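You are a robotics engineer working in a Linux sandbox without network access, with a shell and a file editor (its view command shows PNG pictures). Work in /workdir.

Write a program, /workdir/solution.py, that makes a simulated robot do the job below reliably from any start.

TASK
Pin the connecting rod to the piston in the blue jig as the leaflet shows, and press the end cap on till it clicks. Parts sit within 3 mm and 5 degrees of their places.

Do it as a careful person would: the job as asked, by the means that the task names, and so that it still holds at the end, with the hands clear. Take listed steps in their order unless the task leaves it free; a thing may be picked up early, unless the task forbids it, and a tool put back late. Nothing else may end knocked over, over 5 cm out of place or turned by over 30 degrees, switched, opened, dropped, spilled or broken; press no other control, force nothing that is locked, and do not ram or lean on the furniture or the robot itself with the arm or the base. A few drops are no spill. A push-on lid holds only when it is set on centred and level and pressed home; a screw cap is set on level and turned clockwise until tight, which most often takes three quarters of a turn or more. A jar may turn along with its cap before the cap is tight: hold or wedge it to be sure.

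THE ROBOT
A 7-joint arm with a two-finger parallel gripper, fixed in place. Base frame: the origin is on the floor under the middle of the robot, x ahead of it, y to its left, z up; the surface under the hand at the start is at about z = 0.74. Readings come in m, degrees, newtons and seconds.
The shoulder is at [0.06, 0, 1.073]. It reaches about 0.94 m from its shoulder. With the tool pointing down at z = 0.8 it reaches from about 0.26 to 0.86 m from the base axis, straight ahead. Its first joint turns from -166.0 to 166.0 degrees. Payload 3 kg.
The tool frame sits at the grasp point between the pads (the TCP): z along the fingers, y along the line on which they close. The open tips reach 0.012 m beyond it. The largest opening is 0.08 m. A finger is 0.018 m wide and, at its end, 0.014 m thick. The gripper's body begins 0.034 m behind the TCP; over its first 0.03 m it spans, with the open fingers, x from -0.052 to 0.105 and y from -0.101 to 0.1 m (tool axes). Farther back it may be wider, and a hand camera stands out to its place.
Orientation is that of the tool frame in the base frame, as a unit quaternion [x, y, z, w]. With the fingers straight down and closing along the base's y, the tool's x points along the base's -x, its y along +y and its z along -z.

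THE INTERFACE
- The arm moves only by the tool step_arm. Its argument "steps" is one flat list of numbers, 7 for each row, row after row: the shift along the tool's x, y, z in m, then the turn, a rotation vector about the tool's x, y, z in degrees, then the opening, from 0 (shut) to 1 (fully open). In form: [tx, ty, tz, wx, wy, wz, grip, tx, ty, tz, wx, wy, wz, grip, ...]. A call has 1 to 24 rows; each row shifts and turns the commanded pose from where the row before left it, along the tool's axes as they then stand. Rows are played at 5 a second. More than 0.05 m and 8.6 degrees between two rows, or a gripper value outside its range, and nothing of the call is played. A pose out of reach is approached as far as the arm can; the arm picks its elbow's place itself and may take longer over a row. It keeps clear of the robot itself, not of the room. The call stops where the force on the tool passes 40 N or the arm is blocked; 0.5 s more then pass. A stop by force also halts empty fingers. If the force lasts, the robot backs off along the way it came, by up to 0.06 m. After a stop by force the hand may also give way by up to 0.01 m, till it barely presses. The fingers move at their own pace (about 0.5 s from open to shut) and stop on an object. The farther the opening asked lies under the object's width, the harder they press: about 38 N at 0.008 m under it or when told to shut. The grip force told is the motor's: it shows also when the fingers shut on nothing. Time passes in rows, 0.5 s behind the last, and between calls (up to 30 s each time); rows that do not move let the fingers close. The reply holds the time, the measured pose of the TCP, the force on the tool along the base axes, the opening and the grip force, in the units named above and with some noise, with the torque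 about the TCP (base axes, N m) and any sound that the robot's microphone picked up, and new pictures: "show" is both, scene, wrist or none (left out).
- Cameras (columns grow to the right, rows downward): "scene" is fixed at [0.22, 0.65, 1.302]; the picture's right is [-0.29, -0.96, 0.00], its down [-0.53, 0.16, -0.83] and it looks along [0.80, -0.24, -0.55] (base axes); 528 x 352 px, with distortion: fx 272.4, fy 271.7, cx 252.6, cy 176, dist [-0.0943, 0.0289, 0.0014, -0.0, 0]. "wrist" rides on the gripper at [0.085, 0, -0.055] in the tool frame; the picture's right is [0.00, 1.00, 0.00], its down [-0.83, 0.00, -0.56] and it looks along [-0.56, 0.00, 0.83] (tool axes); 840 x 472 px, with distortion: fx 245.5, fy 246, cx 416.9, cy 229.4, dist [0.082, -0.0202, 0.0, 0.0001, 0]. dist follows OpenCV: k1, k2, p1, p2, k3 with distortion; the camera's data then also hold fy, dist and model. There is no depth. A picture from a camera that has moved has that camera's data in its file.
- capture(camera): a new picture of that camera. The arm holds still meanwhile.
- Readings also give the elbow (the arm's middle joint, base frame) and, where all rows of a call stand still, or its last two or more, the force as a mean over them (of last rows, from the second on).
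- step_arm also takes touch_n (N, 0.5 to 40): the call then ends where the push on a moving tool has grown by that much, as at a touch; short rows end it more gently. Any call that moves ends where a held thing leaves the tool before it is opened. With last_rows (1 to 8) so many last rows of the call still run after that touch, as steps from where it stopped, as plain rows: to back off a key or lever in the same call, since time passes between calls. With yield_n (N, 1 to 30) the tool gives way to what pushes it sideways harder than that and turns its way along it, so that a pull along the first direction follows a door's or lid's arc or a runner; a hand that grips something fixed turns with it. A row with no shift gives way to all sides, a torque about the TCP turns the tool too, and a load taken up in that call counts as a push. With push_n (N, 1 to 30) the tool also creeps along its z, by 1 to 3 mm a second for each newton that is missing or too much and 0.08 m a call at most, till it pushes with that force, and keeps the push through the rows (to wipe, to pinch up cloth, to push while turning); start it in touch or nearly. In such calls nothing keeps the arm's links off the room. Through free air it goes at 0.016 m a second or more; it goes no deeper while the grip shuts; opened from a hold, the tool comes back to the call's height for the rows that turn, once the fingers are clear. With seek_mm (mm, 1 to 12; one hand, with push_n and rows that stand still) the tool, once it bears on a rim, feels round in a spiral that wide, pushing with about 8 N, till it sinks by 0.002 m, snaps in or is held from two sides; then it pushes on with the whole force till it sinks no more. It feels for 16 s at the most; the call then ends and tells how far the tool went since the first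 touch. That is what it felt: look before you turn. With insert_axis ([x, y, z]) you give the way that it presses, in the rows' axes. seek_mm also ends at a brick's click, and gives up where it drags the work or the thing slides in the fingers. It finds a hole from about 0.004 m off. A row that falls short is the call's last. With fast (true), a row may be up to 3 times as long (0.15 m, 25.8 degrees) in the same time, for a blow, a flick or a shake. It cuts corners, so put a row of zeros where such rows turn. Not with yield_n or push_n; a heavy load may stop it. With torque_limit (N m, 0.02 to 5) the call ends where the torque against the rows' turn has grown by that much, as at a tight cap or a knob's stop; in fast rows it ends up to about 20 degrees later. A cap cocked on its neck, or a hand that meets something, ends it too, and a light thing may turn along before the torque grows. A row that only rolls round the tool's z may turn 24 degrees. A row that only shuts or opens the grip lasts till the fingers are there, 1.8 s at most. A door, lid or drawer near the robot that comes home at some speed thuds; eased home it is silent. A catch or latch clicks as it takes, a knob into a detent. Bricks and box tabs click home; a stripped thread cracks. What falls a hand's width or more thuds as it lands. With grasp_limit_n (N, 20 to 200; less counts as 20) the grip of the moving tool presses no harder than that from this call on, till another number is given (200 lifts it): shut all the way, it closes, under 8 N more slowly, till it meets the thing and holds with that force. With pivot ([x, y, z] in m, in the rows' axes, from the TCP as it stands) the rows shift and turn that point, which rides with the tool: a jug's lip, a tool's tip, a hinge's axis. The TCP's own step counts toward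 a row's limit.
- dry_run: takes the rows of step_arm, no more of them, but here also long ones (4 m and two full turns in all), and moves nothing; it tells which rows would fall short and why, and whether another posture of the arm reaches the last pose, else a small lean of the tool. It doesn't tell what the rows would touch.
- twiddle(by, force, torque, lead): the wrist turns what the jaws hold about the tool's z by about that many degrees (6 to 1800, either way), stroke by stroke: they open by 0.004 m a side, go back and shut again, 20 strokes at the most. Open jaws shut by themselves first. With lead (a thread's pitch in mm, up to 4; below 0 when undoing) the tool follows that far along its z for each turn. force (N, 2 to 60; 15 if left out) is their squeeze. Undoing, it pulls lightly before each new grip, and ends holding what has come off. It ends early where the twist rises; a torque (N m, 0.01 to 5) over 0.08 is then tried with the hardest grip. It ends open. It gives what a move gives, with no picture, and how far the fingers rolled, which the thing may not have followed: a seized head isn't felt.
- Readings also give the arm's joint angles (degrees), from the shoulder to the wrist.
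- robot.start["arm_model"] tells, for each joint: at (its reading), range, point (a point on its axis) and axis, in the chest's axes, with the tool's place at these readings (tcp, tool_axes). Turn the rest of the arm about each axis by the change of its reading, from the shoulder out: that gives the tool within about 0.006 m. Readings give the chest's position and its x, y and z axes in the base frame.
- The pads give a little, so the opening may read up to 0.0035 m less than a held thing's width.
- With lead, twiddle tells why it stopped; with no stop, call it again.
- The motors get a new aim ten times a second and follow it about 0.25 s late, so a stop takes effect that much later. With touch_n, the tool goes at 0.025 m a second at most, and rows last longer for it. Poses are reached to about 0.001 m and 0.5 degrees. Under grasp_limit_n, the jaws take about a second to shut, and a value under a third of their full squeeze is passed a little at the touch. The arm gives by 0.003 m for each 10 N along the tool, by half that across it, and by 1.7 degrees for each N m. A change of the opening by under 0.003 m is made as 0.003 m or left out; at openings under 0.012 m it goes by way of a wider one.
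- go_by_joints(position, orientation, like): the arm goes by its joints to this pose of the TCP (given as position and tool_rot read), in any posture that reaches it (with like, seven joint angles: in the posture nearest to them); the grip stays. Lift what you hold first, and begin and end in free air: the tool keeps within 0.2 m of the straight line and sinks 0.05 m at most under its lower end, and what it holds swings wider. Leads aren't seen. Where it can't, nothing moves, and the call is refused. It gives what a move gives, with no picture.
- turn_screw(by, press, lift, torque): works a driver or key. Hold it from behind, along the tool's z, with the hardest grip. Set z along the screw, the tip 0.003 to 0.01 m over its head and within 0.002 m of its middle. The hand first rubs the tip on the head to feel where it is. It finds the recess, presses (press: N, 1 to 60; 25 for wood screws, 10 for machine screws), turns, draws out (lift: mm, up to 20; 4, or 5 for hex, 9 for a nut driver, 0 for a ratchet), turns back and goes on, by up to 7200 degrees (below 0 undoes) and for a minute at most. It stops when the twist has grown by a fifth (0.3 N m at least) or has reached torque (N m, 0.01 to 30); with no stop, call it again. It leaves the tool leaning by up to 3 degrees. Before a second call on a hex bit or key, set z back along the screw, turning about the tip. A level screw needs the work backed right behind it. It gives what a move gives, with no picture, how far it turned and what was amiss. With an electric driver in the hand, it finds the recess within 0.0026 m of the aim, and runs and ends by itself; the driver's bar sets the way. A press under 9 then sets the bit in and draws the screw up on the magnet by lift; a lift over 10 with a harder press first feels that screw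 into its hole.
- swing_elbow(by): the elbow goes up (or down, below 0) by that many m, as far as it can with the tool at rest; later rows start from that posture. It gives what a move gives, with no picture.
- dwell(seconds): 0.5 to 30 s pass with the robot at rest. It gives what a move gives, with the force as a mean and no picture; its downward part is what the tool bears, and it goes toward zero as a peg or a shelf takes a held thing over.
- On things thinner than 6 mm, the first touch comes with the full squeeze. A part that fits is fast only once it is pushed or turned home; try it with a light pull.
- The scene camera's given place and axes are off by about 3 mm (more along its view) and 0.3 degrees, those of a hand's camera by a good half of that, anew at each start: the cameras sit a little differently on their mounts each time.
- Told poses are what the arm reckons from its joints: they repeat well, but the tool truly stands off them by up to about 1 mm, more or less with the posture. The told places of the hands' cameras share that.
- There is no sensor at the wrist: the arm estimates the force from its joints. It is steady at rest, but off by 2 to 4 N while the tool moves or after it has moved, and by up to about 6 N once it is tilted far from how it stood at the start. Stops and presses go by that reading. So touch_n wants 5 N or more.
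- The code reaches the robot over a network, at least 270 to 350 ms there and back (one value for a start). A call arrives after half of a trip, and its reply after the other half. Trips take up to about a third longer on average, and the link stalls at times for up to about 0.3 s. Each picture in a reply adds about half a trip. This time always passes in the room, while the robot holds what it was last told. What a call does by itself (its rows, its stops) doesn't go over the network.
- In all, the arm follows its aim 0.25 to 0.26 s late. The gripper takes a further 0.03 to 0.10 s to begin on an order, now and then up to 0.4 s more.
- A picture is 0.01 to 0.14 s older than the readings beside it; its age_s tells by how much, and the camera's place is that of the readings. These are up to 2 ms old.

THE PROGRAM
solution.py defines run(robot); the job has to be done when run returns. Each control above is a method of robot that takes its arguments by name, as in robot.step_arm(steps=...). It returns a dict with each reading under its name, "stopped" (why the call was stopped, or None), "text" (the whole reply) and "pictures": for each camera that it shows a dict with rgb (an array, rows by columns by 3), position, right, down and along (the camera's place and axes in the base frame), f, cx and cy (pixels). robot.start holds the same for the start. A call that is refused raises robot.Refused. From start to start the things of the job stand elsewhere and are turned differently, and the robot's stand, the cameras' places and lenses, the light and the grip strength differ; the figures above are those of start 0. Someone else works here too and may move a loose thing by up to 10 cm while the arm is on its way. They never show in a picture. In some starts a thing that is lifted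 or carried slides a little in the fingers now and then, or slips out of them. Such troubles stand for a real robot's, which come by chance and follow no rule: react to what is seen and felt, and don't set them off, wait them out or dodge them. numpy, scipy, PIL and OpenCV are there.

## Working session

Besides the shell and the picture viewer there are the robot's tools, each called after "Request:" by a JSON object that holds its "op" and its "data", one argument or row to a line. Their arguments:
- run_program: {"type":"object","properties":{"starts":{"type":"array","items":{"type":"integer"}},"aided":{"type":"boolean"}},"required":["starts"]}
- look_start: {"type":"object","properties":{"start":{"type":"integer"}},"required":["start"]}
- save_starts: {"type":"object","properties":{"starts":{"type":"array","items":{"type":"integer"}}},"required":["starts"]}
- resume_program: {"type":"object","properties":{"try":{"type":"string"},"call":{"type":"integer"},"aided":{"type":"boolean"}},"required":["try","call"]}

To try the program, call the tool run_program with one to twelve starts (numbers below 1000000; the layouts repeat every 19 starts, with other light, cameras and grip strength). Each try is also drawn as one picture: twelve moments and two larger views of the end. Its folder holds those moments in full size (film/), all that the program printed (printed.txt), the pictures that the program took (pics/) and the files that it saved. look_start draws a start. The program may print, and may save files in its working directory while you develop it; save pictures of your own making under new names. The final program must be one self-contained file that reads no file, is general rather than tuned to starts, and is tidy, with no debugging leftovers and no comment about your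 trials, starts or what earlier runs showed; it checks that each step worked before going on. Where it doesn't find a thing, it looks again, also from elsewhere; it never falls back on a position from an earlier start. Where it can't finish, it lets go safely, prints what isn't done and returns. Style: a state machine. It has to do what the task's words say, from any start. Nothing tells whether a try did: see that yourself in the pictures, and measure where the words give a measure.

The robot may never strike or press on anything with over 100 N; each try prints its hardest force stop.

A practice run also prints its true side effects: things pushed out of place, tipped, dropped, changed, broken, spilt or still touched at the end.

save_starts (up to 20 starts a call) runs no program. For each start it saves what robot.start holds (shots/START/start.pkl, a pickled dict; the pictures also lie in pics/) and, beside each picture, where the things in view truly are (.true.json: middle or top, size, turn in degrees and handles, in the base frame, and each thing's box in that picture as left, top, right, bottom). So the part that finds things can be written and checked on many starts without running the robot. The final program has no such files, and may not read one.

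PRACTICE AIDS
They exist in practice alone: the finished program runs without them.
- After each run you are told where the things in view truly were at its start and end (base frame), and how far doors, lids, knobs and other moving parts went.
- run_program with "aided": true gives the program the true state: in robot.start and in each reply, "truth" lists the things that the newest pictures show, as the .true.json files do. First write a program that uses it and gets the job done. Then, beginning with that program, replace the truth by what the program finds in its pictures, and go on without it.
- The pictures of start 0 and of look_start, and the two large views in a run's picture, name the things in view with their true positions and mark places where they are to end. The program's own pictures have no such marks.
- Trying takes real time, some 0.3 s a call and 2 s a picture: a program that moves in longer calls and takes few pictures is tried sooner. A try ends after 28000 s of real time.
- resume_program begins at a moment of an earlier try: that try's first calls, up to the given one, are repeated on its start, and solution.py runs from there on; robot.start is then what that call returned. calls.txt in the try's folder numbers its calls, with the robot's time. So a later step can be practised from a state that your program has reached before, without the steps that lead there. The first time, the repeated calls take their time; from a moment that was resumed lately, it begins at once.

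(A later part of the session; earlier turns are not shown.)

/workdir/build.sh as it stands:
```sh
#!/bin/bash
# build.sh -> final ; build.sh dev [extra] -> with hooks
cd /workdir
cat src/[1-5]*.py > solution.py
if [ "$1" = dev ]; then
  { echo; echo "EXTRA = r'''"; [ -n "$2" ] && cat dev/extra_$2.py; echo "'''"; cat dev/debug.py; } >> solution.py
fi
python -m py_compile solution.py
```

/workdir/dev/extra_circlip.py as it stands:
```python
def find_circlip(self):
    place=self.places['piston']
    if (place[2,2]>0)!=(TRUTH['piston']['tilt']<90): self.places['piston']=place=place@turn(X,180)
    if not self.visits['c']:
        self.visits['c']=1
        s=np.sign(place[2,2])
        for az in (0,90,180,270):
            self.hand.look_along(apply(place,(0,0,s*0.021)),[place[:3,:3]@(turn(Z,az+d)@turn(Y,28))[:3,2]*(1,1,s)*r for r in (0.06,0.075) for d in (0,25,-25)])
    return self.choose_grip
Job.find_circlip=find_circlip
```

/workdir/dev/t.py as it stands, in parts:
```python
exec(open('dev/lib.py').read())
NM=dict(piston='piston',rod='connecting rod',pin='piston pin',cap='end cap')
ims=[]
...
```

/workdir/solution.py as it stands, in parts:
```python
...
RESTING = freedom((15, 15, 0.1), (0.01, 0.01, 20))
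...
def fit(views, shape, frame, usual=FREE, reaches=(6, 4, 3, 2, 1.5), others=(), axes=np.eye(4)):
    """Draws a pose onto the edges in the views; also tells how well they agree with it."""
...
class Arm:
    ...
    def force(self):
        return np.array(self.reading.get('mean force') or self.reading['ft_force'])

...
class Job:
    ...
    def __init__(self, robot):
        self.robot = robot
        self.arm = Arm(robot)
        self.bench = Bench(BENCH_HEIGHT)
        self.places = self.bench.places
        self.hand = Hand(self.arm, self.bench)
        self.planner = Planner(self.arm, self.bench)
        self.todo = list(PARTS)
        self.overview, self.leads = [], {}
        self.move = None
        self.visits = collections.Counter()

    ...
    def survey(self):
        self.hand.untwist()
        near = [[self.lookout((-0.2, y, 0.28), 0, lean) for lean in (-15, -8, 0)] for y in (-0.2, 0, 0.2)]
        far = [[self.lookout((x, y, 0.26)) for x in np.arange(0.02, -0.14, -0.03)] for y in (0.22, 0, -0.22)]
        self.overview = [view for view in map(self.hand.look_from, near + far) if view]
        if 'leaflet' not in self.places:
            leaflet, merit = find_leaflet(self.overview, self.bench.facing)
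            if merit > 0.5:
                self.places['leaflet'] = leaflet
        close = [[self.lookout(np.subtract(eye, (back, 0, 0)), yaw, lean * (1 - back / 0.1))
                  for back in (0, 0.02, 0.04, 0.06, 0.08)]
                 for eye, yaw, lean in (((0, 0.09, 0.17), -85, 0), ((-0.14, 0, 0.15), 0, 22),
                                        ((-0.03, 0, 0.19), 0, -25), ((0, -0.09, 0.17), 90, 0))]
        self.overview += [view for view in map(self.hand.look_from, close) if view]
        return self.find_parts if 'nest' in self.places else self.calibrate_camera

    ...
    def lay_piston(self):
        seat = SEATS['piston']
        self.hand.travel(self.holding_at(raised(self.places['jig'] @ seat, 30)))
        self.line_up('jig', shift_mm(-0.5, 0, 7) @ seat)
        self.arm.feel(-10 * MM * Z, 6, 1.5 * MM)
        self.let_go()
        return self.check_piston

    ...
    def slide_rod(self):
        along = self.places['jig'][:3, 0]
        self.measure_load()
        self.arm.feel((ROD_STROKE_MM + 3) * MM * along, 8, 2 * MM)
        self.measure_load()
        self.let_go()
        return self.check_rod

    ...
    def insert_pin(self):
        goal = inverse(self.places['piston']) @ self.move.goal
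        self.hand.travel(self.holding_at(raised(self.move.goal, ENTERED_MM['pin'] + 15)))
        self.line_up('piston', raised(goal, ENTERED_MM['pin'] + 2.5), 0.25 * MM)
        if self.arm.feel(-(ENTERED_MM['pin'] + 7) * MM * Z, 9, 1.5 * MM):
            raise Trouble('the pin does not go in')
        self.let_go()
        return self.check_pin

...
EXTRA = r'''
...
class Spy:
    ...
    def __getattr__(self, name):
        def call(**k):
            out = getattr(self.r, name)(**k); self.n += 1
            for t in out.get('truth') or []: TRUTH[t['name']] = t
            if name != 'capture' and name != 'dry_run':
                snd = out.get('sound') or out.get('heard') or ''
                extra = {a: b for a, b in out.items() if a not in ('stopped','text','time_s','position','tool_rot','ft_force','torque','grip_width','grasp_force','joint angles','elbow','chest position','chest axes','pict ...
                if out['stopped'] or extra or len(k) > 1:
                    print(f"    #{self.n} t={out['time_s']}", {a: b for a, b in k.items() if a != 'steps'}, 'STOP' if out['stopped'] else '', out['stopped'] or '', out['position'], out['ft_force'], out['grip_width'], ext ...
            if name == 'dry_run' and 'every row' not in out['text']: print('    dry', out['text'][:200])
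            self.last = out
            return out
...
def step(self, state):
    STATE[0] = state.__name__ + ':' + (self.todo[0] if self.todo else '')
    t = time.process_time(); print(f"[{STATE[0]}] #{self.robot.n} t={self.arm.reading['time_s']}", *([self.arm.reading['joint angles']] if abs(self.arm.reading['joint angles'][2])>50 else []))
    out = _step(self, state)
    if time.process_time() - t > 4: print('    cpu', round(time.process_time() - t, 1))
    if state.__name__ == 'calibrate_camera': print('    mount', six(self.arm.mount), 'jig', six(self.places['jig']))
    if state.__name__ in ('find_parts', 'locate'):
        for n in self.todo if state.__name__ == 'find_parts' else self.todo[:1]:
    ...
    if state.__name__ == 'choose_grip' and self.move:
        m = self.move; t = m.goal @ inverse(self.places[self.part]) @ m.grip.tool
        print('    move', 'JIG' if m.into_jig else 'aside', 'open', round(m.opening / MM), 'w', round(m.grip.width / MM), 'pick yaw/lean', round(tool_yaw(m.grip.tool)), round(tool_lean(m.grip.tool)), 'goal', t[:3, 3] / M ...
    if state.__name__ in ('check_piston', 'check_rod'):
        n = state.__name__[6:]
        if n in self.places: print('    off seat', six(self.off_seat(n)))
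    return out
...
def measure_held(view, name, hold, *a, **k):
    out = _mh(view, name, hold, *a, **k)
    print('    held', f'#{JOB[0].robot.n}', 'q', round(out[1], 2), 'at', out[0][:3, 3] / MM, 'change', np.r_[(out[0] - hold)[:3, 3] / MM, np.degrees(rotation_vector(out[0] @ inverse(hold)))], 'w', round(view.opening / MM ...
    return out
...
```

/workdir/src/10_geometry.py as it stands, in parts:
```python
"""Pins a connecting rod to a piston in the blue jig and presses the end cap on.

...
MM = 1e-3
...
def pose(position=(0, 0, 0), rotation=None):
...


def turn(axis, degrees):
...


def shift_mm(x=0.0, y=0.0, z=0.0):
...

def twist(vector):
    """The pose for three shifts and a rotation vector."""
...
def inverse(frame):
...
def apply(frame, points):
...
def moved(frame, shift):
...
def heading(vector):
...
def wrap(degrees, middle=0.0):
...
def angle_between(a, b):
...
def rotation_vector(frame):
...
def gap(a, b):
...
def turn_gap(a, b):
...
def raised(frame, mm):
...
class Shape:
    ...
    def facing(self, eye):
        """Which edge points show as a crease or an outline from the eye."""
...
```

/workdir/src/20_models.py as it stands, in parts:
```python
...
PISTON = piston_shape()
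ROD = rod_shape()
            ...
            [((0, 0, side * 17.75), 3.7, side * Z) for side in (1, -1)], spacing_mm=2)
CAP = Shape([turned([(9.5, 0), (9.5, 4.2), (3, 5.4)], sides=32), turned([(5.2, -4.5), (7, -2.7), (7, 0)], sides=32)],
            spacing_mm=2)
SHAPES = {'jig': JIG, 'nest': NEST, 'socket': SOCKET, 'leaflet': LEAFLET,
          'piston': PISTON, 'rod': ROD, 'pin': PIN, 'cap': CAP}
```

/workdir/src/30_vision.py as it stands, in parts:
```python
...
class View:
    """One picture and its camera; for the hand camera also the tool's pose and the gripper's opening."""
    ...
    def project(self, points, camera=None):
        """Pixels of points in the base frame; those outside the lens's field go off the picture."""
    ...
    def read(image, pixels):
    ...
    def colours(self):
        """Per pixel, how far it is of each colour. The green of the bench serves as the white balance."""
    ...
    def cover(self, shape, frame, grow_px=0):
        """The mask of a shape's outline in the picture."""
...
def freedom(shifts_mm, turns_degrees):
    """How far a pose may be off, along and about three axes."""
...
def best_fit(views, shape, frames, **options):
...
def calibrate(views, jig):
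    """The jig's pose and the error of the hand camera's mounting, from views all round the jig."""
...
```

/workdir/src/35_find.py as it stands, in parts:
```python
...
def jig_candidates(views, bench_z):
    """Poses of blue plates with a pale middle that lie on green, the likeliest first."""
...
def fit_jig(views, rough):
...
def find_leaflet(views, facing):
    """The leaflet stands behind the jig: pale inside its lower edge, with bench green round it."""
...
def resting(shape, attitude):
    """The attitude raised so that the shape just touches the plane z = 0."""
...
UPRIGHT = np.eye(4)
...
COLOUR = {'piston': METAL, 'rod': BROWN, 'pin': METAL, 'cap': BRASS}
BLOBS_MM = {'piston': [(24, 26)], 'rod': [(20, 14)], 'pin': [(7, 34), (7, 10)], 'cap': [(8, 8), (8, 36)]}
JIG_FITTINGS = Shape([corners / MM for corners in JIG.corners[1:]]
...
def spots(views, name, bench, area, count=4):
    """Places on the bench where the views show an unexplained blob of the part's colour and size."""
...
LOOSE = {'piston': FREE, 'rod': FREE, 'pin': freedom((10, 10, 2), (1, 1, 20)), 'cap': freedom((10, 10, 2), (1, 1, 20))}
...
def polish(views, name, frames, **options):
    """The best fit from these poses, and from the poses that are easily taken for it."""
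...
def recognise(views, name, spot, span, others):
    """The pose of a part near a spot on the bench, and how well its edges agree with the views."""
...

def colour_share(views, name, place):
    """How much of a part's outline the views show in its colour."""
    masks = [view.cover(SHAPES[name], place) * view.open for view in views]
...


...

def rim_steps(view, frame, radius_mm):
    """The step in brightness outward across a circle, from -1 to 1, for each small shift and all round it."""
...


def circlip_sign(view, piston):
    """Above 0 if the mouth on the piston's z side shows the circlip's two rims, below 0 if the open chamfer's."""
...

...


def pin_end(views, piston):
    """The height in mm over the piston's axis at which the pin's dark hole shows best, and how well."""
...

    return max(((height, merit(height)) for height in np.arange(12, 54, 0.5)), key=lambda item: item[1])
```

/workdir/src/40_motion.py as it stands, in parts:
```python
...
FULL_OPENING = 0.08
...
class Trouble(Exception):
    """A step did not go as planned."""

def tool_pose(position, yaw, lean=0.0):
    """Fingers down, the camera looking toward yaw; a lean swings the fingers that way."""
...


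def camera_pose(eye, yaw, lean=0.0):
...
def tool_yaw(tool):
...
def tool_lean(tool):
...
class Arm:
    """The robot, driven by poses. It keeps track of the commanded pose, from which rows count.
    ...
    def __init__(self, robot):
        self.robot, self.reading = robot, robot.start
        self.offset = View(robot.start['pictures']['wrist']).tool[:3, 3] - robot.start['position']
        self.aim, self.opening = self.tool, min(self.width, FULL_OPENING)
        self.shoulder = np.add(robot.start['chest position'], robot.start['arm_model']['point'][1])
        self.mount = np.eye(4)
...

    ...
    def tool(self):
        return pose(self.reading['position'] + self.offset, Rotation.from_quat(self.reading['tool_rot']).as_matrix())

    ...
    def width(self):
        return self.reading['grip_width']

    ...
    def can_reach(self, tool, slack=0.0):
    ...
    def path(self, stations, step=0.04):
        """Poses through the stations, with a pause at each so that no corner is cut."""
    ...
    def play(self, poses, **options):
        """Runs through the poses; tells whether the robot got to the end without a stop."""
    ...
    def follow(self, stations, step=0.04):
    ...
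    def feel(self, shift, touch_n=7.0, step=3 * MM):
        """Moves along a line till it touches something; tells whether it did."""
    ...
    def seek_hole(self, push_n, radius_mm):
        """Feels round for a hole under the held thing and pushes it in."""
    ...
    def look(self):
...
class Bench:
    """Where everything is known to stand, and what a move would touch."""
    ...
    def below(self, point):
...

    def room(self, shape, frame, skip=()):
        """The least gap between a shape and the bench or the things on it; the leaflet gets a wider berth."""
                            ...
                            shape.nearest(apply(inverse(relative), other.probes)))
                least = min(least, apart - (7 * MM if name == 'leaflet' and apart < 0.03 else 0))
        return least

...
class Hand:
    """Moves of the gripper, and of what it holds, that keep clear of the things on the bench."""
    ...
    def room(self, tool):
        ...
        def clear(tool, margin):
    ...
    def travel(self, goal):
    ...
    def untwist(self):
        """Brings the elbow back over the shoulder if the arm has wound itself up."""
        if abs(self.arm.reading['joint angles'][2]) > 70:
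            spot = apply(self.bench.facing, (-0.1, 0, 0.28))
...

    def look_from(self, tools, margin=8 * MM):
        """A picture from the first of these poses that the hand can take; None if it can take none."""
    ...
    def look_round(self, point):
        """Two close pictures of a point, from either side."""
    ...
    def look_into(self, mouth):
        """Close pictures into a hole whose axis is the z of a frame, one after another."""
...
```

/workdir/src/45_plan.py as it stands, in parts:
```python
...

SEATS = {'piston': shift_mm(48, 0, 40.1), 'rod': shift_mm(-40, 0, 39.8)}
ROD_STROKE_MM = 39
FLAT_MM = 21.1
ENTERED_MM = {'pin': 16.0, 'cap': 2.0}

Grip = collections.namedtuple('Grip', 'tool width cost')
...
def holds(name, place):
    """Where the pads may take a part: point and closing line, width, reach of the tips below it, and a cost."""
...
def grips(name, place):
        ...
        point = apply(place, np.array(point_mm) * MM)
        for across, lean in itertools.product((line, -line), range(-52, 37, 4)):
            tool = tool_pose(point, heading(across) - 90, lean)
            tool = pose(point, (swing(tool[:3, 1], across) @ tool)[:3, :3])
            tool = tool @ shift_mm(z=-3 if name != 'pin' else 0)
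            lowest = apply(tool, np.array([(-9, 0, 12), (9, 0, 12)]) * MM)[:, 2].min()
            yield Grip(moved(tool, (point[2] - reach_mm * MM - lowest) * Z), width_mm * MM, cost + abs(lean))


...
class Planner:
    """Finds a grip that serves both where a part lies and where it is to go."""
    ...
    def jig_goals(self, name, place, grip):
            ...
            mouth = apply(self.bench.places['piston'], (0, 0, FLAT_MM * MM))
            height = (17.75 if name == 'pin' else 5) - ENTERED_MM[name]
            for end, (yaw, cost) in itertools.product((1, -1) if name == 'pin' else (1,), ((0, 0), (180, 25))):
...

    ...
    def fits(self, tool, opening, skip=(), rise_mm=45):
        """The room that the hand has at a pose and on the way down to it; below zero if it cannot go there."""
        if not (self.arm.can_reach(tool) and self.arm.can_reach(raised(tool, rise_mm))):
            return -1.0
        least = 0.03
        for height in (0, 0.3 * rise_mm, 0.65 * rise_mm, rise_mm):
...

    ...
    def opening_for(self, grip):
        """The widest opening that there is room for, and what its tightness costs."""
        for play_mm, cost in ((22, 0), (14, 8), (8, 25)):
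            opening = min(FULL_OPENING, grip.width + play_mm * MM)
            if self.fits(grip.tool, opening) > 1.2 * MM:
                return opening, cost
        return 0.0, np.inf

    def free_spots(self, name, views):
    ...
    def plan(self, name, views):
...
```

```bash
cd /workdir && python - <<'E'
def edit(p,pairs):
    s=open(p).read()
    for a,b in pairs:
        assert a in s,(p,a)
        s=s.replace(a,b)
    open(p,'w').write(s)
edit('src/20_models.py',[("[(9.5, 0), (9.5, 4.2), (3, 5.4)]","[(9.5, 0), (9.5, 4.3), (3, 5.5)]"),("[(5.2, -4.5), (7, -2.7), (7, 0)]","[(5.2, -4.4), (7, -2.6), (7, 0)]")])
s=open('src/35_find.py').read()
a=s.index("def colour_share("); b=s.index("def rim_steps(")
s=s[:a]+'''def colour_merit(views, name, place):
    """From 0 to 1, how far the views show a part's outline filled with as much of its colour as is usual."""
    masks = [view.cover(SHAPES[name], place) * view.open for view in views]
    coloured = sum((mask * view.colours[..., COLOUR[name]]).sum() for mask, view in zip(masks, views))
    return min(1.0, coloured / (sum(mask.sum() for mask in masks) + 1) / USUAL_COLOUR_SHARE[name])


def merit_of(views, name, bench, place, quality):
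    """How much a fit is to be believed: by its edges, by its colour, and by being clear of other things."""
    if place is None or bench.room(SHAPES[name], place, (name,), berth=0) < -4 * MM:
        return 0.0
    return quality * colour_merit(views, name, place)


def leads(views, name, bench, hints):
    """Poses at which the views seem to show a part, the likeliest first."""
    found = []
    for spot in spots(views, name, bench, (bench.facing, 0.36, 0.5)) + hints:
        place, quality = recognise(views, name, spot, SPAN[name], bench.others(name))
        found.append((merit_of(views, name, bench, place, quality), place))
    found = sorted((item for item in found if item[0] > 0.25), key=lambda item: -item[0])
    return [place for rank, (merit, place) in enumerate(found)
            if merit > 0.7 * found[0][0] and all(gap(place, other) > 0.015 for _, other in found[:rank])]


def measure_held(view, name, holds):
    """The pose of a part in the hand, given its earlier ones. It counts as slid only if the picture shows that."""
    shape, tool = SHAPES[name], view.tool
    twisting, depth_mm = (2.0, 2.5) if name in ('piston', 'rod') else (0.5, 0.6)
    still, quality = best_fit([view], shape, [tool @ hold for hold in holds], axes=tool,
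                              usual=freedom((0.7, 0.4, 0.5), (twisting, 2, twisting)))
    starts = [raised(tool @ turn(Y, pitch) @ holds[-1], -drop)
              for pitch in (0, -10, 10, -22, 22) for drop in (0, 2.5, 5, 8)]
    starts += [tool @ shift_mm(x) @ holds[-1] for x in (-3, 3)]
    slid, rival = best_fit([view], shape, starts, axes=tool @ turn(Y, -52),
                           usual=freedom((2.5, 0.4, depth_mm), (twisting, 8, twisting)))
    apart_px = np.linalg.norm(np.subtract(*(view.project(apply(place, shape.probes)) for place in (slid, still))), axis=1)
    if rival > max(quality + 0.1, 0.5) and apart_px.mean() > 2:
        return inverse(tool) @ slid, rival
    return inverse(tool) @ still, quality


'''+s[b:]
s=s.replace("""BLOBS_MM =""","""USUAL_COLOUR_SHARE = {'piston': 0.8, 'rod': 0.5, 'pin': 0.25, 'cap': 0.7}
SPAN = {'piston': 0.015, 'rod': 0.015, 'pin': 0.006, 'cap': 0.006}
BLOBS_MM =""")
s=s.replace("""    return max(((height, merit(height)) for height in np.arange(12, 54, 0.5)), key=lambda item: item[1])
""","""    heights = np.arange(12, 54, 0.5)
    merits = np.array([merit(height) for height in heights])
    return heights[merits > merits.max() - 0.03].mean(), merits.max()
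""")
open('src/35_find.py','w').write(s)
edit('src/40_motion.py',[("def room(self, shape, frame, skip=()):","def room(self, shape, frame, skip=(), berth=7 * MM):"),("(7 * MM if name == 'leaflet'","(berth if name == 'leaflet'")])
edit('src/45_plan.py',[("(17.75 if name == 'pin' else 5)","(17.75 if name == 'pin' else 4.4)"),
("""        for across, lean in itertools.product((line, -line), range(-52, 37, 4)):
""","""        asides_mm = (0, -3.5, 3.5) if name in ('pin', 'cap') else (0,)
        for across, lean, aside in itertools.product((line, -line), range(-52, 37, 4), asides_mm):
"""),
("tool = tool @ shift_mm(z=-3 if name != 'pin' else 0)","tool = tool @ shift_mm(aside, 0, -3 if name != 'pin' else 0)"),
("""            yield Grip(moved(tool, (point[2] - reach_mm * MM - lowest) * Z), width_mm * MM, cost + abs(lean))""",
"""            yield Grip(moved(tool, (point[2] - reach_mm * MM - lowest) * Z), width_mm * MM,
                       cost + abs(lean) + 3 * abs(aside))"""),
('''        """The widest opening that there is room for, and what its tightness costs."""
        for play_mm, cost in ((22, 0), (14, 8), (8, 25)):
            opening = min(FULL_OPENING, grip.width + play_mm * MM)
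            if self.fits(grip.tool, opening) > 1.2 * MM:
                return opening, cost
        return 0.0, np.inf
''','''        """The opening that leaves most room on both sides of the fingers, and what its tightness costs."""
        best = 0.0, np.inf
        for play_mm, cost in ((22, 0), (14, 8), (8, 25)):
            opening = min(FULL_OPENING, grip.width + play_mm * MM)
            room_mm = self.fits(grip.tool, opening) / MM if cost < best[1] else 0
            if room_mm > 1.2:
                best = min(best, (opening, cost + 15 * max(0.0, 3 - room_mm)), key=lambda item: item[1])
        return best
'''),
])
E
cat > src/50_job.py <<'E'
# ---------------------------------------------------------------- the job

BENCH_HEIGHT = 0.74
PARTS = ('piston', 'rod', 'pin', 'cap')
STEPS = {'piston': 'the piston laid in the jig', 'rod': 'the rod slid into the piston',
         'pin': 'the pin dropped through both', 'cap': 'the end cap pressed home'}
FIXTURES = {'nest': shift_mm(228.3), 'socket': shift_mm(-197.7, 35.2)}
PATIENCE = 14
EMPTY = 5 * MM


class Job:
    """Each state is a method that does one step, checks it and returns the next state."""

    def __init__(self, robot):
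        self.robot = robot
        self.arm = Arm(robot)
        self.bench = Bench(BENCH_HEIGHT)
        self.places = self.bench.places
        self.hand = Hand(self.arm, self.bench)
        self.planner = Planner(self.arm, self.bench)
        self.done = 0
        self.overview, self.leads, self.hints = [], {}, []
        self.move, self.origin, self.first_hold = None, None, None
        self.visits = collections.Counter()

    @property
    def part(self):
        return PARTS[self.done]

    @property
    def mouth(self):
        return self.places['piston'] @ shift_mm(z=FLAT_MM)

    def run(self):
        state = self.find_jig
        while state:
            state = self.step(state)

    def step(self, state):
        self.visits[state, self.done] += 1
        if self.visits[state, self.done] > PATIENCE:
            return self.finish
        try:
            return state()
        except (Trouble, self.robot.Refused, ValueError) as trouble:
            print(f'{state.__name__}: {trouble}')
            return self.recover

    def rounds(self, state):
        """How often a state has run before during the present step."""
        return max(0, self.visits[state, self.done] - 1)

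    # ---- getting to know the bench

    def face(self, jig):
        outward = heading(jig[:3, 3])
        self.bench.facing = pose(jig[:3, 3]) @ turn(Z, outward + wrap(2 * (heading(jig[:3, 1]) - outward)) / 2)

    def lookout(self, eye, yaw=0.0, lean=0.0):
        return camera_pose(apply(self.bench.facing, eye), heading(self.bench.facing[:3, 0]) + yaw, lean)

    def find_jig(self):
        pictures, rounds = self.robot.start['pictures'], self.rounds(self.find_jig)
        views = [View(pictures['scene']), View(pictures['wrist'], self.robot.start['grip_width'])]
        if rounds:
            bearing = self.arm.bearing(views[1].eye) + 30 * (rounds // 2) * (-1) ** rounds
            self.bench.facing = turn(Z, wrap(bearing)) @ pose((0.6, 0, self.bench.height))
            views = list(filter(None, [self.hand.look_from(self.lookout((x, 0, 0.36)) for x in (-0.2, -0.15))]))
        for rough in jig_candidates(views, self.bench.height) if views else ():
            self.face(rough)
            view = self.hand.look_from(self.lookout((x, 0, 0.24)) for x in (-0.12, -0.18, -0.06))
            jig, quality = fit_jig([view], rough) if view else (None, 0)
            if quality > 0.4:
                self.places['jig'] = jig
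                self.face(jig)
                return self.survey
        return self.find_jig

    def survey(self):
        self.hand.untwist()
        wide, low = [(0, 0), (0.1, 0.04), (-0.08, 0.06)][self.rounds(self.survey) % 3]
        near = [[self.lookout((-0.2, side * (0.2 + wide), 0.28 - low), 0, lean) for lean in (-15, -8, 0)]
                for side in (-1, 0, 1)]
        far = [[self.lookout((x, side * (0.22 + wide), 0.26 - low)) for x in np.arange(0.02, -0.2, -0.03)]
               for side in (1, 0, -1)]
        self.overview = list(filter(None, map(self.hand.look_from, near + far)))
        if 'leaflet' not in self.places and self.overview:
            leaflet, merit = find_leaflet(self.overview, self.bench.facing)
            if merit > 0.5:
                self.places['leaflet'] = leaflet
        close = [[self.lookout(np.subtract(eye, (back, 0, 0)), yaw, lean * (1 - back / 0.1))
                  for back in (0, 0.02, 0.04, 0.06, 0.08)]
                 for eye, yaw, lean in (((0, 0.09, 0.17), -85, 0), ((-0.14, 0, 0.15), 0, 22),
                                        ((-0.03, 0, 0.19), 0, -25), ((0, -0.09, 0.17), 90, 0))]
        self.overview += filter(None, map(self.hand.look_from, close))
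        if len(self.overview) < 4:
            raise Trouble('the bench cannot be looked over')
        return self.find_parts if 'nest' in self.places else self.calibrate_camera

    def calibrate_camera(self):
        jig, mount, quality = calibrate(self.overview, self.places['jig'])
        if quality < 0.4:
            raise Trouble('the views of the jig do not agree')
        self.places['jig'], self.bench.height, self.arm.mount = jig, jig[2, 3], mount
        for name, offset in FIXTURES.items():
            self.places[name] = fit(self.overview, SHAPES[name], jig @ offset, RESTING, (8, 5, 3, 2))[0]
        return self.find_parts

    def find_parts(self):
        loose = {name: self.places.pop(name, None) for name in ('piston', 'rod', 'cap', 'pin')
                 if name in PARTS[self.done:]}
        for name, before in loose.items():
            hints = [] if before is None else [self.bench.below(before[:3, 3])]
            self.leads[name] = leads(self.overview, name, self.bench, hints)
            self.follow_lead(name)
        return self.locate

    def follow_lead(self, name):
        self.places.pop(name, None)
        if self.leads[name]:
            self.places[name] = self.leads[name].pop(0)

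    # ---- taking a part

    def middle(self, name):
        return apply(self.places[name], SHAPES[name].middle)

    def locate(self):
        name = self.part
        if name not in self.places:
            return self.survey
        expected, others = self.places[name], self.bench.others(name)
        views = self.hand.look_round(self.middle(name))
        found = [polish(views, name, [expected], usual=LOOSE[name], others=others),
                 recognise(views, name, self.bench.below(expected[:3, 3]), 0.012, others)] if views else [(None, 0)]
        merit, place = max(((merit_of(views, name, self.bench, *item), item[0]) for item in found),
                           key=lambda item: item[0])
        if merit < 0.4:
            nearby = leads(views, name, self.bench, []) if views else []
            self.leads[name] += [lead for lead in nearby[:1] if gap(lead, expected) > 0.01]
            self.follow_lead(name)
            return self.locate
        if name == 'piston' and place[:3, 2] @ expected[:3, 2] < 0:
            place = place @ turn(X, 180)
        self.places[name], self.leads[name] = place, []
        return self.find_circlip if name == 'piston' else self.choose_grip

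    def wrong_side_up(self):
        """Whether the circlip is on the piston's z side, as far as a look into the bore can tell."""
        place, evidence = self.places['piston'], 0.0
        sides = [(sign, place @ turn(X, 90 - 90 * sign)) for sign in (1, -1) if sign * place[2, 2] > -0.2]
        looks = ((sign, side, view) for sign, side in sides for view in self.hand.look_into(side @ shift_mm(z=FLAT_MM)))
        for sign, side, view in itertools.islice(looks, 4):
            evidence += sign * circlip_sign(view, fit([view], PISTON, side, freedom(1, 1))[0])
            if abs(evidence) > 0.4:
                break
        return evidence > 0

    def find_circlip(self):
        if self.wrong_side_up():
            self.places['piston'] = self.places['piston'] @ turn(X, 180)
        return self.choose_grip

    def choose_grip(self):
        self.move = self.planner.plan(self.part, self.overview)
        return self.pick

    def pick(self):
        name, grip, expected = self.part, self.move.grip, self.places[self.part]
        shape, others = SHAPES[name], self.bench.others(name)
        self.hand.travel(raised(grip.tool, 45))
        self.arm.grip(self.move.opening)
        above = self.arm.look()
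        place, quality = fit([above], shape, expected, freedom((1.5, 1.5, 0.3), 1), others=others)
        if quality < 0.35 or gap(place, expected) > 2.5 * MM:
            return self.locate
        self.arm.follow([raised(moved(grip.tool, (place - expected)[:3, 3]), 45)])
        if self.arm.feel(-45 * MM * Z, 8, 5 * MM):
            raise Trouble(f'the fingers met something on the way to the {name}')
        beside = self.arm.look()
        self.origin = fit([above, beside], shape, place, freedom(1, 1), others=others)[0]
        self.arm.grip(0)
        if abs(self.arm.width - grip.width + 1.5 * MM) > 3.5 * MM:
            raise Trouble(f'the fingers did not close on the {name}')
        hold = inverse(beside.tool) @ self.origin
        hold[1, 3] += (apply(inverse(grip.tool) @ expected, shape.middle) - apply(hold, shape.middle))[1]
        self.hand.load, self.hand.hold, self.first_hold = name, hold, hold
        del self.places[name]
        return self.lift

    def lift(self):
        name = self.part
        off_seat = (inverse(self.places['jig'] @ SEATS['rod']) @ self.origin)[:3, 3] / MM
        if name == 'rod' and abs(off_seat[1]) < 10 and -ROD_STROKE_MM < off_seat[0] < 10:
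            out = -(ROD_STROKE_MM + off_seat[0]) * MM * self.places['jig'][:3, 0]
            self.origin = moved(self.origin, out)
            self.arm.follow([moved(self.arm.aim, out)], 4 * MM)
        self.arm.follow([raised(self.arm.aim, 35)], 0.01)
        self.measure_load()
        if not self.move.into_jig:
            return self.set_aside
        return {'piston': self.lay_piston, 'rod': self.lay_rod, 'pin': self.insert_pin, 'cap': self.set_cap}[name]

    # ---- handling what the hand holds

    @property
    def load(self):
        return self.arm.tool @ self.hand.hold

    def holding_at(self, place):
        return place @ inverse(self.hand.hold)

    def check_grip(self):
        if self.arm.width < EMPTY:
            raise Trouble(f'the {self.hand.load} has slipped out')

    def measure_load(self):
        self.check_grip()
        view = self.arm.look()
        self.hand.hold, _ = measure_held(view, self.hand.load, [self.first_hold, self.hand.hold])
        return view

    def bring(self, base, goal, height_mm, within_mm):
        """Brings the load over a goal that lies on another thing, measuring both in the same picture.

        Each correction comes down from above, since joint friction would swallow a small side step.
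        """
        relative, name = inverse(self.places[base]) @ goal, self.hand.load
        self.hand.travel(self.holding_at(raised(goal, height_mm + 12)))
        for attempt in range(8):
            view = self.measure_load()
            load = view.tool @ self.hand.hold
            goal = fit([view], SHAPES[base], self.places[base], freedom((1, 1, 0.3), 0.2), (3, 2, 1.5),
                       self.bench.others(base) + [(SHAPES[name], load)])[0] @ relative
            if self.planner.fits(self.holding_at(goal), self.arm.width, rise_mm=height_mm) < -1 * MM:
                raise Trouble(f'the {name} sits too badly in the fingers')
            wanted, slack = raised(goal, height_mm), 1 + 0.25 * max(0, attempt - 2)
            if (np.linalg.norm((wanted - load)[:2, 3]) < slack * within_mm * MM and gap(wanted, load) < 2 * MM
                    and turn_gap(wanted, load) < slack * 0.7):
                return goal
            miss = inverse(view.tool) @ self.holding_at(wanted)
            aim = self.arm.aim @ twist((1 if attempt < 2 else 0.7) * np.r_[miss[:3, 3], rotation_vector(miss)])
            if not self.arm.play(self.arm.path([raised(aim, 6), aim], 4 * MM), touch_n=12):
                raise Trouble(f'the {name} met something')
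        raise Trouble(f'the {name} cannot be lined up')

    def feed(self, goal, direction, beyond_mm, touch_n):
        """Moves the load along a line to its goal, past passing friction; returns the mm that it fell short."""
        def left_mm():
            return direction @ (goal - self.load)[:3, 3] / MM

        for _ in range(4):
            before = left_mm()
            touched = self.arm.feel((before + beyond_mm) * MM * direction, touch_n, 2 * MM)
            self.check_grip()
            if not touched or left_mm() < 1.2 or left_mm() > before - 1:
                break
        return left_mm()

    def let_go(self):
        self.places[self.hand.load], self.hand.load = self.load, None
        self.arm.grip(self.arm.width + 9 * MM)
        self.arm.follow([raised(self.arm.aim, 45)], 0.01)
        self.arm.grip(FULL_OPENING)

    def set_aside(self):
        self.hand.travel(self.holding_at(raised(self.move.goal, 20)))
        self.measure_load()
        self.arm.follow([self.holding_at(raised(self.move.goal, 8))], 0.01)
        self.feed(self.move.goal, -Z, 4, 6)
        self.let_go()
        return self.check_last

    # ---- the steps of the leaflet

    def lay_piston(self):
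        seat = self.bring('jig', self.move.goal, 20, 0.5)
        self.feed(seat, -Z, 2, 7)
        self.let_go()
        return self.check_piston

    def lay_rod(self):
        start = self.bring('jig', self.move.goal @ shift_mm(-ROD_STROKE_MM), 7, 0.5)
        if self.feed(start, -Z, 2, 6) > 2.5:
            raise Trouble('the rod does not come down between the rails')
        return self.slide_rod

    def slide_rod(self):
        self.feed(self.move.goal, self.move.goal[:3, 0], 2, 10)
        self.let_go()
        return self.check_rod

    def insert_pin(self):
        goal = self.bring('piston', self.move.goal, ENTERED_MM['pin'] + 2.5, 0.4)
        short = self.feed(goal, -Z, 3, 9)
        if short > ENTERED_MM['pin'] - 3:
            self.arm.seek_hole(8, 4)
            short = (self.load - goal)[2, 3] / MM
        if short > 1.5:
            raise Trouble('the pin does not go in')
        self.let_go()
        return self.check_pin

    def set_cap(self):
        goal = self.bring('piston', self.move.goal, ENTERED_MM['cap'] + 2.5, 0.5)
        self.feed(goal, -Z, 0.7, 6)
        self.let_go()
        return self.check_cap

    def press(self, top_mm, end_mm, force_n):
        """Presses down over the bore with the shut fingertips; heights count from the piston's flat."""
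        start = apply(self.mouth, (0, 0, (top_mm + 12 + 8) * MM))
        tools = [tool_pose(start, heading(self.mouth[:3, 0]) + yaw) for yaw in (0, 180, 90, -90)]
        self.arm.grip(0)
        self.hand.travel(min(tools, key=lambda tool: not self.arm.can_reach(tool)))
        self.arm.feel((end_mm - top_mm - 8) * MM * Z, force_n, 1 * MM)
        self.arm.follow([raised(self.arm.aim, 40)], 0.01)
        self.arm.grip(FULL_OPENING)

    def push_pin(self):
        self.press((inverse(self.mouth) @ self.places['pin'])[2, 3] / MM + 17.75, -1, 12)
        return self.check_pin

    def press_cap(self):
        self.press(10, -8, min(36, 25 + 6 * self.rounds(self.press_cap)))
        return self.check_cap

    # ---- checking the steps; a failed check falls back on the one before

    def view_work(self):
        """Close pictures of the bore, with the piston measured anew, and how well it agrees with them."""
        seat = self.planner.seat('piston')
        views = self.hand.look_round(apply(seat, (0, 0, 0.012)))
        if not views:
            raise Trouble('the jig cannot be looked at')
        piston, quality = fit(views, PISTON, seat, freedom(2, 3), others=self.bench.others('piston', 'pin', 'cap'))
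        if quality > 0.35:
            self.places['piston'] = piston
        return views, quality

    def check_last(self):
        return (self.locate, self.check_piston, self.check_rod, self.check_pin)[self.done]

    def check_piston(self):
        _, quality = self.view_work()
        off = inverse(self.planner.seat('piston')) @ self.places['piston']
        seated = quality > 0.35 and gap(off, UPRIGHT) < 1.8 * MM and turn_gap(off, UPRIGHT) < 2.5
        self.done = int(seated and (self.done > 0 or not self.wrong_side_up()))
        return self.locate

    def check_rod(self):
        views, _ = self.view_work()
        rod, quality = fit(views, ROD, self.planner.seat('rod'), freedom((3, 3, 1), (1, 1, 3)),
                           others=self.bench.others('rod'))
        eye = apply(inverse(self.places['piston']) @ rod, (88 * MM, 0, 0))
        if quality < 0.4 or np.linalg.norm(eye[:2]) > 1.6 * MM:
            self.done = 1
            return self.check_piston
        self.places['rod'], self.done = rod, 2
        return self.locate

    def check_pin(self):
        views, _ = self.view_work()
        height_mm, merit = pin_end(views, self.places['piston'])
        if merit < 0.85:
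            self.done = 2
            return self.check_rod
        self.places['pin'] = self.places['piston'] @ shift_mm(z=height_mm - 17.75)
        if height_mm > FLAT_MM + 1:
            return self.push_pin
        self.done = 3
        return self.locate

    def check_cap(self):
        views, _ = self.view_work()
        cap, quality = best_fit(views, CAP, [raised(self.mouth, mm) for mm in (0, 2, 4)], usual=freedom(2, 5))
        off = (inverse(self.mouth) @ cap)[:3, 3] / MM
        if quality * colour_merit(views, 'cap', cap) < 0.4 or np.linalg.norm(off[:2]) > 2.5:
            return self.check_pin
        self.places['cap'] = cap
        clicked = any(word in sound for sound in self.arm.sounds[self.quiet:] for word in ('snap', 'click'))
        if off[2] > (1.5 if clicked else 0.8) or not (clicked or self.visits[self.press_cap, self.done] > 2):
            return self.press_cap
        self.done = 4
        return self.finish

    # ---- when something has gone wrong, and at the end

    def recover(self):
        """Backs off. A part still in the hand goes back where it came from; a lost one is sought under the hand."""
        if self.hand.load and self.arm.width < EMPTY:
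            rest = resting(SHAPES[self.hand.load], pose(rotation=self.load[:3, :3]))
            self.places[self.hand.load], self.hand.load = moved(rest, self.bench.below(self.load[:3, 3])), None
        if not self.hand.load:
            self.arm.grip(max(self.arm.width + 9 * MM, self.arm.opening))
        self.arm.follow([raised(self.arm.aim, 35)], 0.01)
        if self.hand.load:
            self.move = self.move._replace(goal=self.origin)
            return self.set_aside
        self.arm.grip(FULL_OPENING)
        return self.check_last if 'nest' in self.places else self.find_jig

    def finish(self):
        """Lets go of anything still held, takes the hand clear and says what is left."""
        try:
            if self.hand.load:
                self.arm.feel((self.bench.height - self.arm.tool[2, 3]) * Z, 7, 5 * MM)
                self.let_go()
            self.arm.follow([raised(self.arm.aim, 60)], 0.02)
        except (Trouble, self.robot.Refused) as trouble:
            print(f'finish: {trouble}')
        left = ', '.join(STEPS[name] for name in PARTS[self.done:])
        print(f'Not done: {left}.' if left else 'Done: the rod is pinned to the piston and the end cap is home.')


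def run(robot):
    Job(robot).run()
E
python - <<'E'
def edit(p,pairs):
    s=open(p).read()
    for a,b in pairs:
        assert a in s,(p,a)
        s=s.replace(a,b)
    open(p,'w').write(s)
edit('/workdir/src/50_job.py',[("""        clicked = any(word in sound for sound in self.arm.sounds[self.quiet:] for word in ('snap', 'click'))
        if off[2] > (1.5 if clicked else 0.8) or not (clicked or self.visits[self.press_cap, self.done] > 2):""",
"""        clicked = any(word in sound for sound in self.arm.sounds for word in ('snap', 'click'))
        if off[2] > (1.5 if clicked else 0.8) or not (clicked or self.visits[self.press_cap, self.done] > 2):"""),
("""        self.feed(goal, -Z, 0.7, 6)
""","""        self.arm.sounds.clear()
        self.feed(goal, -Z, 0.7, 6)
"""),
("self.overview, self.leads, self.hints = [], {}, []","self.overview, self.leads = [], {}")])
edit('/workdir/src/45_plan.py',[("ENTERED_MM = {'pin': 16.0, 'cap': 2.0}","ENTERED_MM = {'pin': 17.0, 'cap': 2.0}"),("shift_mm(48, 0, 40.1)","shift_mm(47.7, 0, 40.1)"),("            return -1.0\n","            return -1.0\n")])
E
cat > dev/debug.py <<'E'


# ======== development hooks (never part of the final file)
import pickle, time, traceback, re
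np.set_printoptions(suppress=True, precision=2, linewidth=200)
NM = dict(piston='piston', rod='connecting rod', pin='piston pin', cap='end cap')
LOG, TRUTH, STATE, LINES = [], {}, [''], []
_print = print
def print(*a): LINES.append(' '.join(map(str, a)))
def six(f): return np.r_[f[:3, 3] / MM, np.degrees(rotation_vector(f))].round(2)
class Spy:
    def __init__(self, robot):
        self.r, self.start, self.Refused, self.n = robot, robot.start, robot.Refused, 0
    def __getattr__(self, name):
        def call(**k):
            self.n += 1; out = getattr(self.r, name)(**k)
            for t in out.get('truth') or []: TRUTH[t['name']] = t
            if name != 'capture' and name != 'dry_run':
                extra = {a: b for a, b in out.items() if a not in ('stopped','text','time_s','position','tool_rot','ft_force','torque','grip_width','grasp_force','joint angles','elbow','chest position','chest axes','pictures','truth','mean force') and not a.startswith(('joints allow','stopped in'))}
                if out['stopped'] or extra or (len(k) > 1 and k.get('touch_n') != 12):
                    print(f"    #{self.n} t={out['time_s']}", {a: b for a, b in k.items() if a != 'steps'}, 'STOP' if out['stopped'] else '', re.sub('the force on the tool changed.*', 'touch', out['stopped'] or ''), out['position'], out['ft_force'], out['grip_width'], extra or '')
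            if name == 'dry_run' and 'every row' not in out['text']: print('    dry', out['text'][:160])
            self.last = out
            return out
        return call
def _look(self):
    picture = self.robot.capture(camera='wrist')['pictures']['wrist']
    view = View(picture, self.width); view.camera = view.told @ self.mount
    LOG.append(dict(n=self.robot.n, state=STATE[0], pic=picture, tool=self.tool, aim=self.aim, width=self.width, mount=self.mount, places=dict(JOB[0].places), load=JOB[0].hand.load, hold=JOB[0].hand.hold, truth=dict(TRUTH), joints=self.reading['joint angles']))
    return view
Arm.look = _look
JOB = [None]
_step = Job.step
def step(self, state):
    part = (PARTS + ('',))[self.done]
    STATE[0] = state.__name__ + ':' + part
    t = time.process_time(); print(f"[{STATE[0]}] #{self.robot.n} t={self.arm.reading['time_s']}", *([self.arm.reading['joint angles']] if abs(self.arm.reading['joint angles'][2])>60 else []))
    out = _step(self, state)
    if time.process_time() - t > 6: print('    cpu', round(time.process_time() - t, 1))
    if state.__name__ == 'calibrate_camera' and 'jig' in self.places: print('    mount', six(self.arm.mount), 'jig', six(self.places['jig']), 'leaflet' in self.places)
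    if state.__name__ in ('find_parts', 'locate', 'find_circlip'):
        for n in PARTS[self.done:] if state.__name__ == 'find_parts' else [part]:
            if n in self.places: print('    ', n, self.middle(n) / MM, 'tilt', round(angle_between(self.places[n][:3, 2], Z), 1), 'yaw', round(heading(self.places[n][:3, 0])), *(['err', (self.middle(n) - TRUTH[NM[n]]['centre']) / MM, TRUTH[NM[n]]['tilt']] if NM[n] in TRUTH else []))
    if state.__name__ == 'choose_grip' and out == self.pick:
        m = self.move; t = m.goal @ inverse(self.places[self.part]) @ m.grip.tool
        print('    move', 'JIG' if m.into_jig else 'aside', 'open', round(m.opening / MM), 'w', round(m.grip.width / MM), 'pick yaw/lean', round(tool_yaw(m.grip.tool)), round(tool_lean(m.grip.tool)), 'goal', t[:3, 3] / MM, round(tool_yaw(t)), round(tool_lean(t)))
    if state.__name__ in ('check_piston', 'check_rod', 'check_pin', 'check_cap'):
        n = state.__name__[6:]
        if n in self.places: print('    off seat', six(inverse(self.planner.seat(n)) @ self.places[n]), '->', out.__name__)
    return out
Job.step = step
_mh = measure_held
def measure_held(view, name, holds):
    out = _mh(view, name, holds); hold = holds[-1]
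    ch = np.r_[(out[0] - hold)[:3, 3] / MM, np.degrees(rotation_vector(out[0] @ inverse(hold)))]
    print('    held', f'#{JOB[0].robot.n}', 'q', round(out[1], 2), 'at', out[0][:3, 3] / MM, 'SLID' if np.abs(ch[:3]).max() > 1.5 or np.abs(ch[3:]).max() > 3 else 'change', ch, 'w', round(view.opening / MM, 1), *(['| vs seat', six(inverse(JOB[0].planner.seat(name)) @ view.tool @ out[0])] if gap(JOB[0].planner.seat(name), view.tool @ out[0]) < 0.06 else []))
    return out
def _tell(name, fmt=lambda o: np.round(o, 2), when=lambda: True):
    f = globals()[name]
    def g(*a, **k):
        out = f(*a, **k)
        if when(): print('   ', name, fmt(out))
        return out
    globals()[name] = g
_tell('circlip_sign'); _tell('pin_end'); _tell('merit_of', when=lambda: STATE[0].startswith('locate'))
_feed = Job.feed
def feed(self, *a):
    out = _feed(self, *a); print('    short', round(out, 2)); return out
Job.feed = feed
_vw = Job.view_work
def view_work(self):
    out = _vw(self); print('    piston q', round(out[1], 2)); return out
Job.view_work = view_work
exec(EXTRA)
def run(robot):
    JOB[0] = Job(Spy(robot))
    try:
        JOB[0].run()
    except Exception:
        print(traceback.format_exc())
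    for e in LOG: e['pic'] = {k: v for k, v in e['pic'].items() if k != 'rgb'}
    pickle.dump(LOG, open('log.pkl', 'wb'))
    open('trace.txt', 'w').write('\n'.join(LINES) + '\n')
    _print(' '.join(l[1:l.index(':')].replace('check_', 'c_') for l in LINES if l.startswith('[') and re.match(r'\[(lay|set|ins|pus|pre|rec|sur|sli)', l)))
    _print('\n'.join(l[:170] for l in LINES if not l.startswith((' ', '[')) or 'SLID' in l)[-1200:])
E
./build.sh dev && echo ok
```

```text
ok
```

Request:
{"op": "run_program", "data": {
  "starts": [0,1,2,3,4,5,6,7,8,9,10,11],
  "aided": true
}}

```text
start 0: the simulator could not run this start; take another

start 1: the program did not end by itself; ended at 39 s after 22 calls; force stops 0; side effects: none; picture: runs/015_start1/film.png
truly, at the start (base frame, m): piston middle [0.036, 0.62, 0.771], turned 81.0 degrees; connecting rod middle [0.201, 0.773, 0.748], turned 60.0 degrees; piston pin middle [0.072, 0.766, 0.758], turned -62.0 degrees; end cap middle [0.136, 0.563, 0.745], turned -89.0 degrees
truly, at the end (base frame, m): piston middle [0.036, 0.62, 0.771], turned 81.0 degrees; connecting rod middle [0.201, 0.773, 0.748], turned 60.0 degrees; piston pin middle [0.072, 0.766, 0.758], turned -62.0 degrees; end cap middle [0.136, 0.563, 0.745], turned -89.0 degrees; leaflet middle [0.07, 0.961, 0.873], turned 0.0 degrees

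start 2: the program did not end by itself; ended at 41 s after 22 calls; force stops 0; side effects: none; picture: runs/015_start2/film.png
truly, at the start (base frame, m): piston middle [0.739, 0.503, 0.765], turned -24.0 degrees; connecting rod middle [0.746, 0.226, 0.748], turned -85.0 degrees; piston pin middle [0.427, 0.056, 0.758], turned -147.0 degrees; end cap middle [0.455, 0.269, 0.745], turned 112.0 degrees
truly, at the end (base frame, m): piston middle [0.739, 0.503, 0.765], turned -24.0 degrees; connecting rod middle [0.746, 0.226, 0.748], turned -85.0 degrees; piston pin middle [0.427, 0.056, 0.758], turned -147.0 degrees; end cap middle [0.455, 0.269, 0.745], turned 112.0 degrees; leaflet middle [0.916, 0.271, 0.873], turned -96.0 degrees

start 3: the simulator could not run this start; take another

start 4: the simulator could not run this start; take another

start 5: the program did not end by itself; ended at 103 s after 42 calls; force stops 0; side effects: none; picture: runs/015_start5/film.png
truly, at the start (base frame, m): piston middle [0.738, 0.239, 0.765], turned -18.0 degrees; connecting rod middle [0.429, 0.115, 0.748], turned 142.0 degrees; piston pin middle [0.476, -0.001, 0.758], turned -50.0 degrees; end cap middle [0.415, -0.08, 0.745], turned 172.0 degrees
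truly, at the end (base frame, m): piston middle [0.738, 0.239, 0.765], turned -18.0 degrees; connecting rod middle [0.429, 0.115, 0.748], turned 142.0 degrees; piston pin middle [0.476, -0.001, 0.758], turned -50.0 degrees; end cap middle [0.415, -0.08, 0.745], turned 172.0 degrees; leaflet middle [0.884, 0.222, 0.873], turned -87.0 degrees

start 6: the program ran to its end; ended at 975 s after 277 calls; force stops 0; side effects: none; picture: runs/015_start6/film.png
truly, at the start (base frame, m): piston middle [0.709, 0.147, 0.765], turned 4.0 degrees; connecting rod middle [0.388, -0.091, 0.748], turned -172.0 degrees; piston pin middle [0.679, 0.074, 0.758], turned -14.0 degrees; end cap middle [0.722, 0.018, 0.745], turned 133.0 degrees
truly, at the end (base frame, m): piston middle [0.585, 0.135, 0.78], turned -90.0 degrees; connecting rod middle [0.585, 0.082, 0.779], turned -90.0 degrees; piston pin middle [0.585, 0.13, 0.779], turned -9.0 degrees; end cap middle [0.661, 0.116, 0.745], turned -115.0 degrees; leaflet middle [0.899, 0.124, 0.873], turned -98.0 degrees
survey lay_piston lay_rod slide_rod insert_pin set_cap recover recover recover recover recover recover recover recover recover recover recover recover recover
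set_cap: a move was cut short (stopped in row 9: the held thing left the tool; the commanded pose is now the measured one)
choose_grip: there is no room to grip the cap
choose_grip: there is no room to grip the cap
choose_grip: there is no room to grip the cap
choose_grip: there is no room to grip the cap
choose_grip: there is no room to grip the cap
choose_grip: there is no room to grip the cap
choose_grip: there is no room to grip the cap
choose_grip: there is no room to grip the cap
choose_grip: there is no room to grip the cap
choose_grip: there is no room to grip the cap
choose_grip: there is no room to grip the cap
choose_grip: there is no room to grip the cap
Not done: the end cap pressed home.

start 7: the program ran to its end; ended at 979 s after 281 calls; force stops 0; side effects: none; picture: runs/015_start7/film.png
truly, at the start (base frame, m): piston middle [0.797, 0.158, 0.765], turned -96.0 degrees; connecting rod middle [0.71, -0.133, 0.748], turned -46.0 degrees; end cap middle [0.454, 0.156, 0.745], turned 171.0 degrees
truly, at the end (base frame, m): piston middle [0.635, 0.235, 0.78], turned -90.0 degrees; connecting rod middle [0.635, 0.182, 0.779], turned -90.0 degrees; piston pin middle [0.635, 0.23, 0.779], turned -155.0 degrees; leaflet middle [0.962, 0.207, 0.873], turned -89.0 degrees
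survey lay_piston lay_rod slide_rod insert_pin set_cap recover recover recover recover recover recover recover recover recover recover recover recover recover
set_cap: a move was cut short (stopped in row 10: the held thing left the tool; the commanded pose is now the measured one)
choose_grip: there is no room to grip the cap
choose_grip: there is no room to grip the cap
choose_grip: there is no room to grip the cap
choose_grip: there is no room to grip the cap
choose_grip: there is no room to grip the cap
choose_grip: there is no room to grip the cap
choose_grip: there is no room to grip the cap
choose_grip: there is no room to grip the cap
choose_grip: there is no room to grip the cap
choose_grip: there is no room to grip the cap
choose_grip: there is no room to grip the cap
choose_grip: there is no room to grip the cap
Not done: the end cap pressed home.

start 8: the program ran to its end; ended at 423 s after 168 calls; force stops 0; side effects: none; picture: runs/015_start8/film.png
truly, at the start (base frame, m): piston middle [0.781, 0.096, 0.765], turned 49.0 degrees; connecting rod middle [0.854, -0.042, 0.748], turned -42.0 degrees; piston pin middle [0.768, 0.205, 0.758], turned -89.0 degrees; end cap middle [0.755, 0.129, 0.745], turned 155.0 degrees
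truly, at the end (base frame, m): piston middle [0.685, 0.185, 0.78], turned -90.0 degrees; connecting rod middle [0.685, 0.132, 0.779], turned -90.0 degrees; end cap middle [0.685, 0.18, 0.802], turned 68.0 degrees; leaflet middle [1.031, 0.128, 0.873], turned -92.0 degrees
survey lay_piston lay_rod slide_rod insert_pin set_cap press_cap
    held #145 q 0.62 at [-0.97 -0.07 10.91] SLID [-0.26  0.04  0.09 -0.03  3.47 -0.  ] w 17.5 | vs seat [   0.89    0.02    6.78   -5.74    1.17 -174.93]
Done: the rod is pinned to the piston and the end cap is home.

start 9: the program did not end by itself; ended at 110 s after 41 calls; force stops 0; side effects: pin piston is still touched; picture: runs/015_start9/film.png
truly, at the start (base frame, m): piston middle [0.53, 0.153, 0.765], turned 68.0 degrees; connecting rod middle [0.741, 0.039, 0.748], turned -175.0 degrees; end cap middle [0.831, 0.306, 0.745], turned -117.0 degrees
truly, at the end (base frame, m): piston middle [0.63, 0.23, 0.817], turned -83.0 degrees; connecting rod middle [0.741, 0.039, 0.748], turned -175.0 degrees; piston pin middle [0.754, 0.12, 0.758], turned 16.0 degrees; end cap middle [0.831, 0.306, 0.745], turned -117.0 degrees; leaflet middle [0.969, 0.236, 0.873], turned -91.0 degrees

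start 10: the program ran to its end; ended at 529 s after 212 calls; force stops 0; side effects: none; picture: runs/015_start10/film.png
truly, at the start (base frame, m): piston middle [0.022, 0.792, 0.767], turned 75.0 degrees; connecting rod middle [0.114, 0.75, 0.748], turned 51.0 degrees; piston pin middle [0.269, 0.695, 0.758], turned -98.0 degrees; end cap middle [0.407, 0.447, 0.745], turned -44.0 degrees
truly, at the end (base frame, m): piston middle [0.215, 0.635, 0.78], turned 0.0 degrees; connecting rod middle [0.268, 0.635, 0.779], turned 0.0 degrees; end cap middle [0.22, 0.635, 0.802], turned 47.0 degrees; leaflet middle [0.162, 0.968, 0.873], turned 0.0 degrees
survey set_aside set_aside lay_piston lay_rod slide_rod insert_pin set_cap press_cap
Done: the rod is pinned to the piston and the end cap is home.

start 11: the program did not end by itself; ended at 325 s after 116 calls; force stops 0; side effects: pin pin is still touched; picture: runs/015_start11/film.png
truly, at the start (base frame, m): piston middle [0.772, 0.266, 0.765], turned 24.0 degrees; connecting rod middle [0.704, 0.047, 0.748], turned -30.0 degrees; piston pin middle [0.46, -0.038, 0.758], turned 27.0 degrees; end cap middle [0.452, 0.189, 0.745], turned -35.0 degrees
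truly, at the end (base frame, m): piston middle [0.585, 0.235, 0.78], turned -90.0 degrees; connecting rod middle [0.585, 0.182, 0.779], turned -91.0 degrees; piston pin middle [0.584, 0.23, 0.822], turned -153.0 degrees; end cap middle [0.452, 0.189, 0.745], turned -35.0 degrees; leaflet middle [0.933, 0.203, 0.873], turned -91.0 degrees
```

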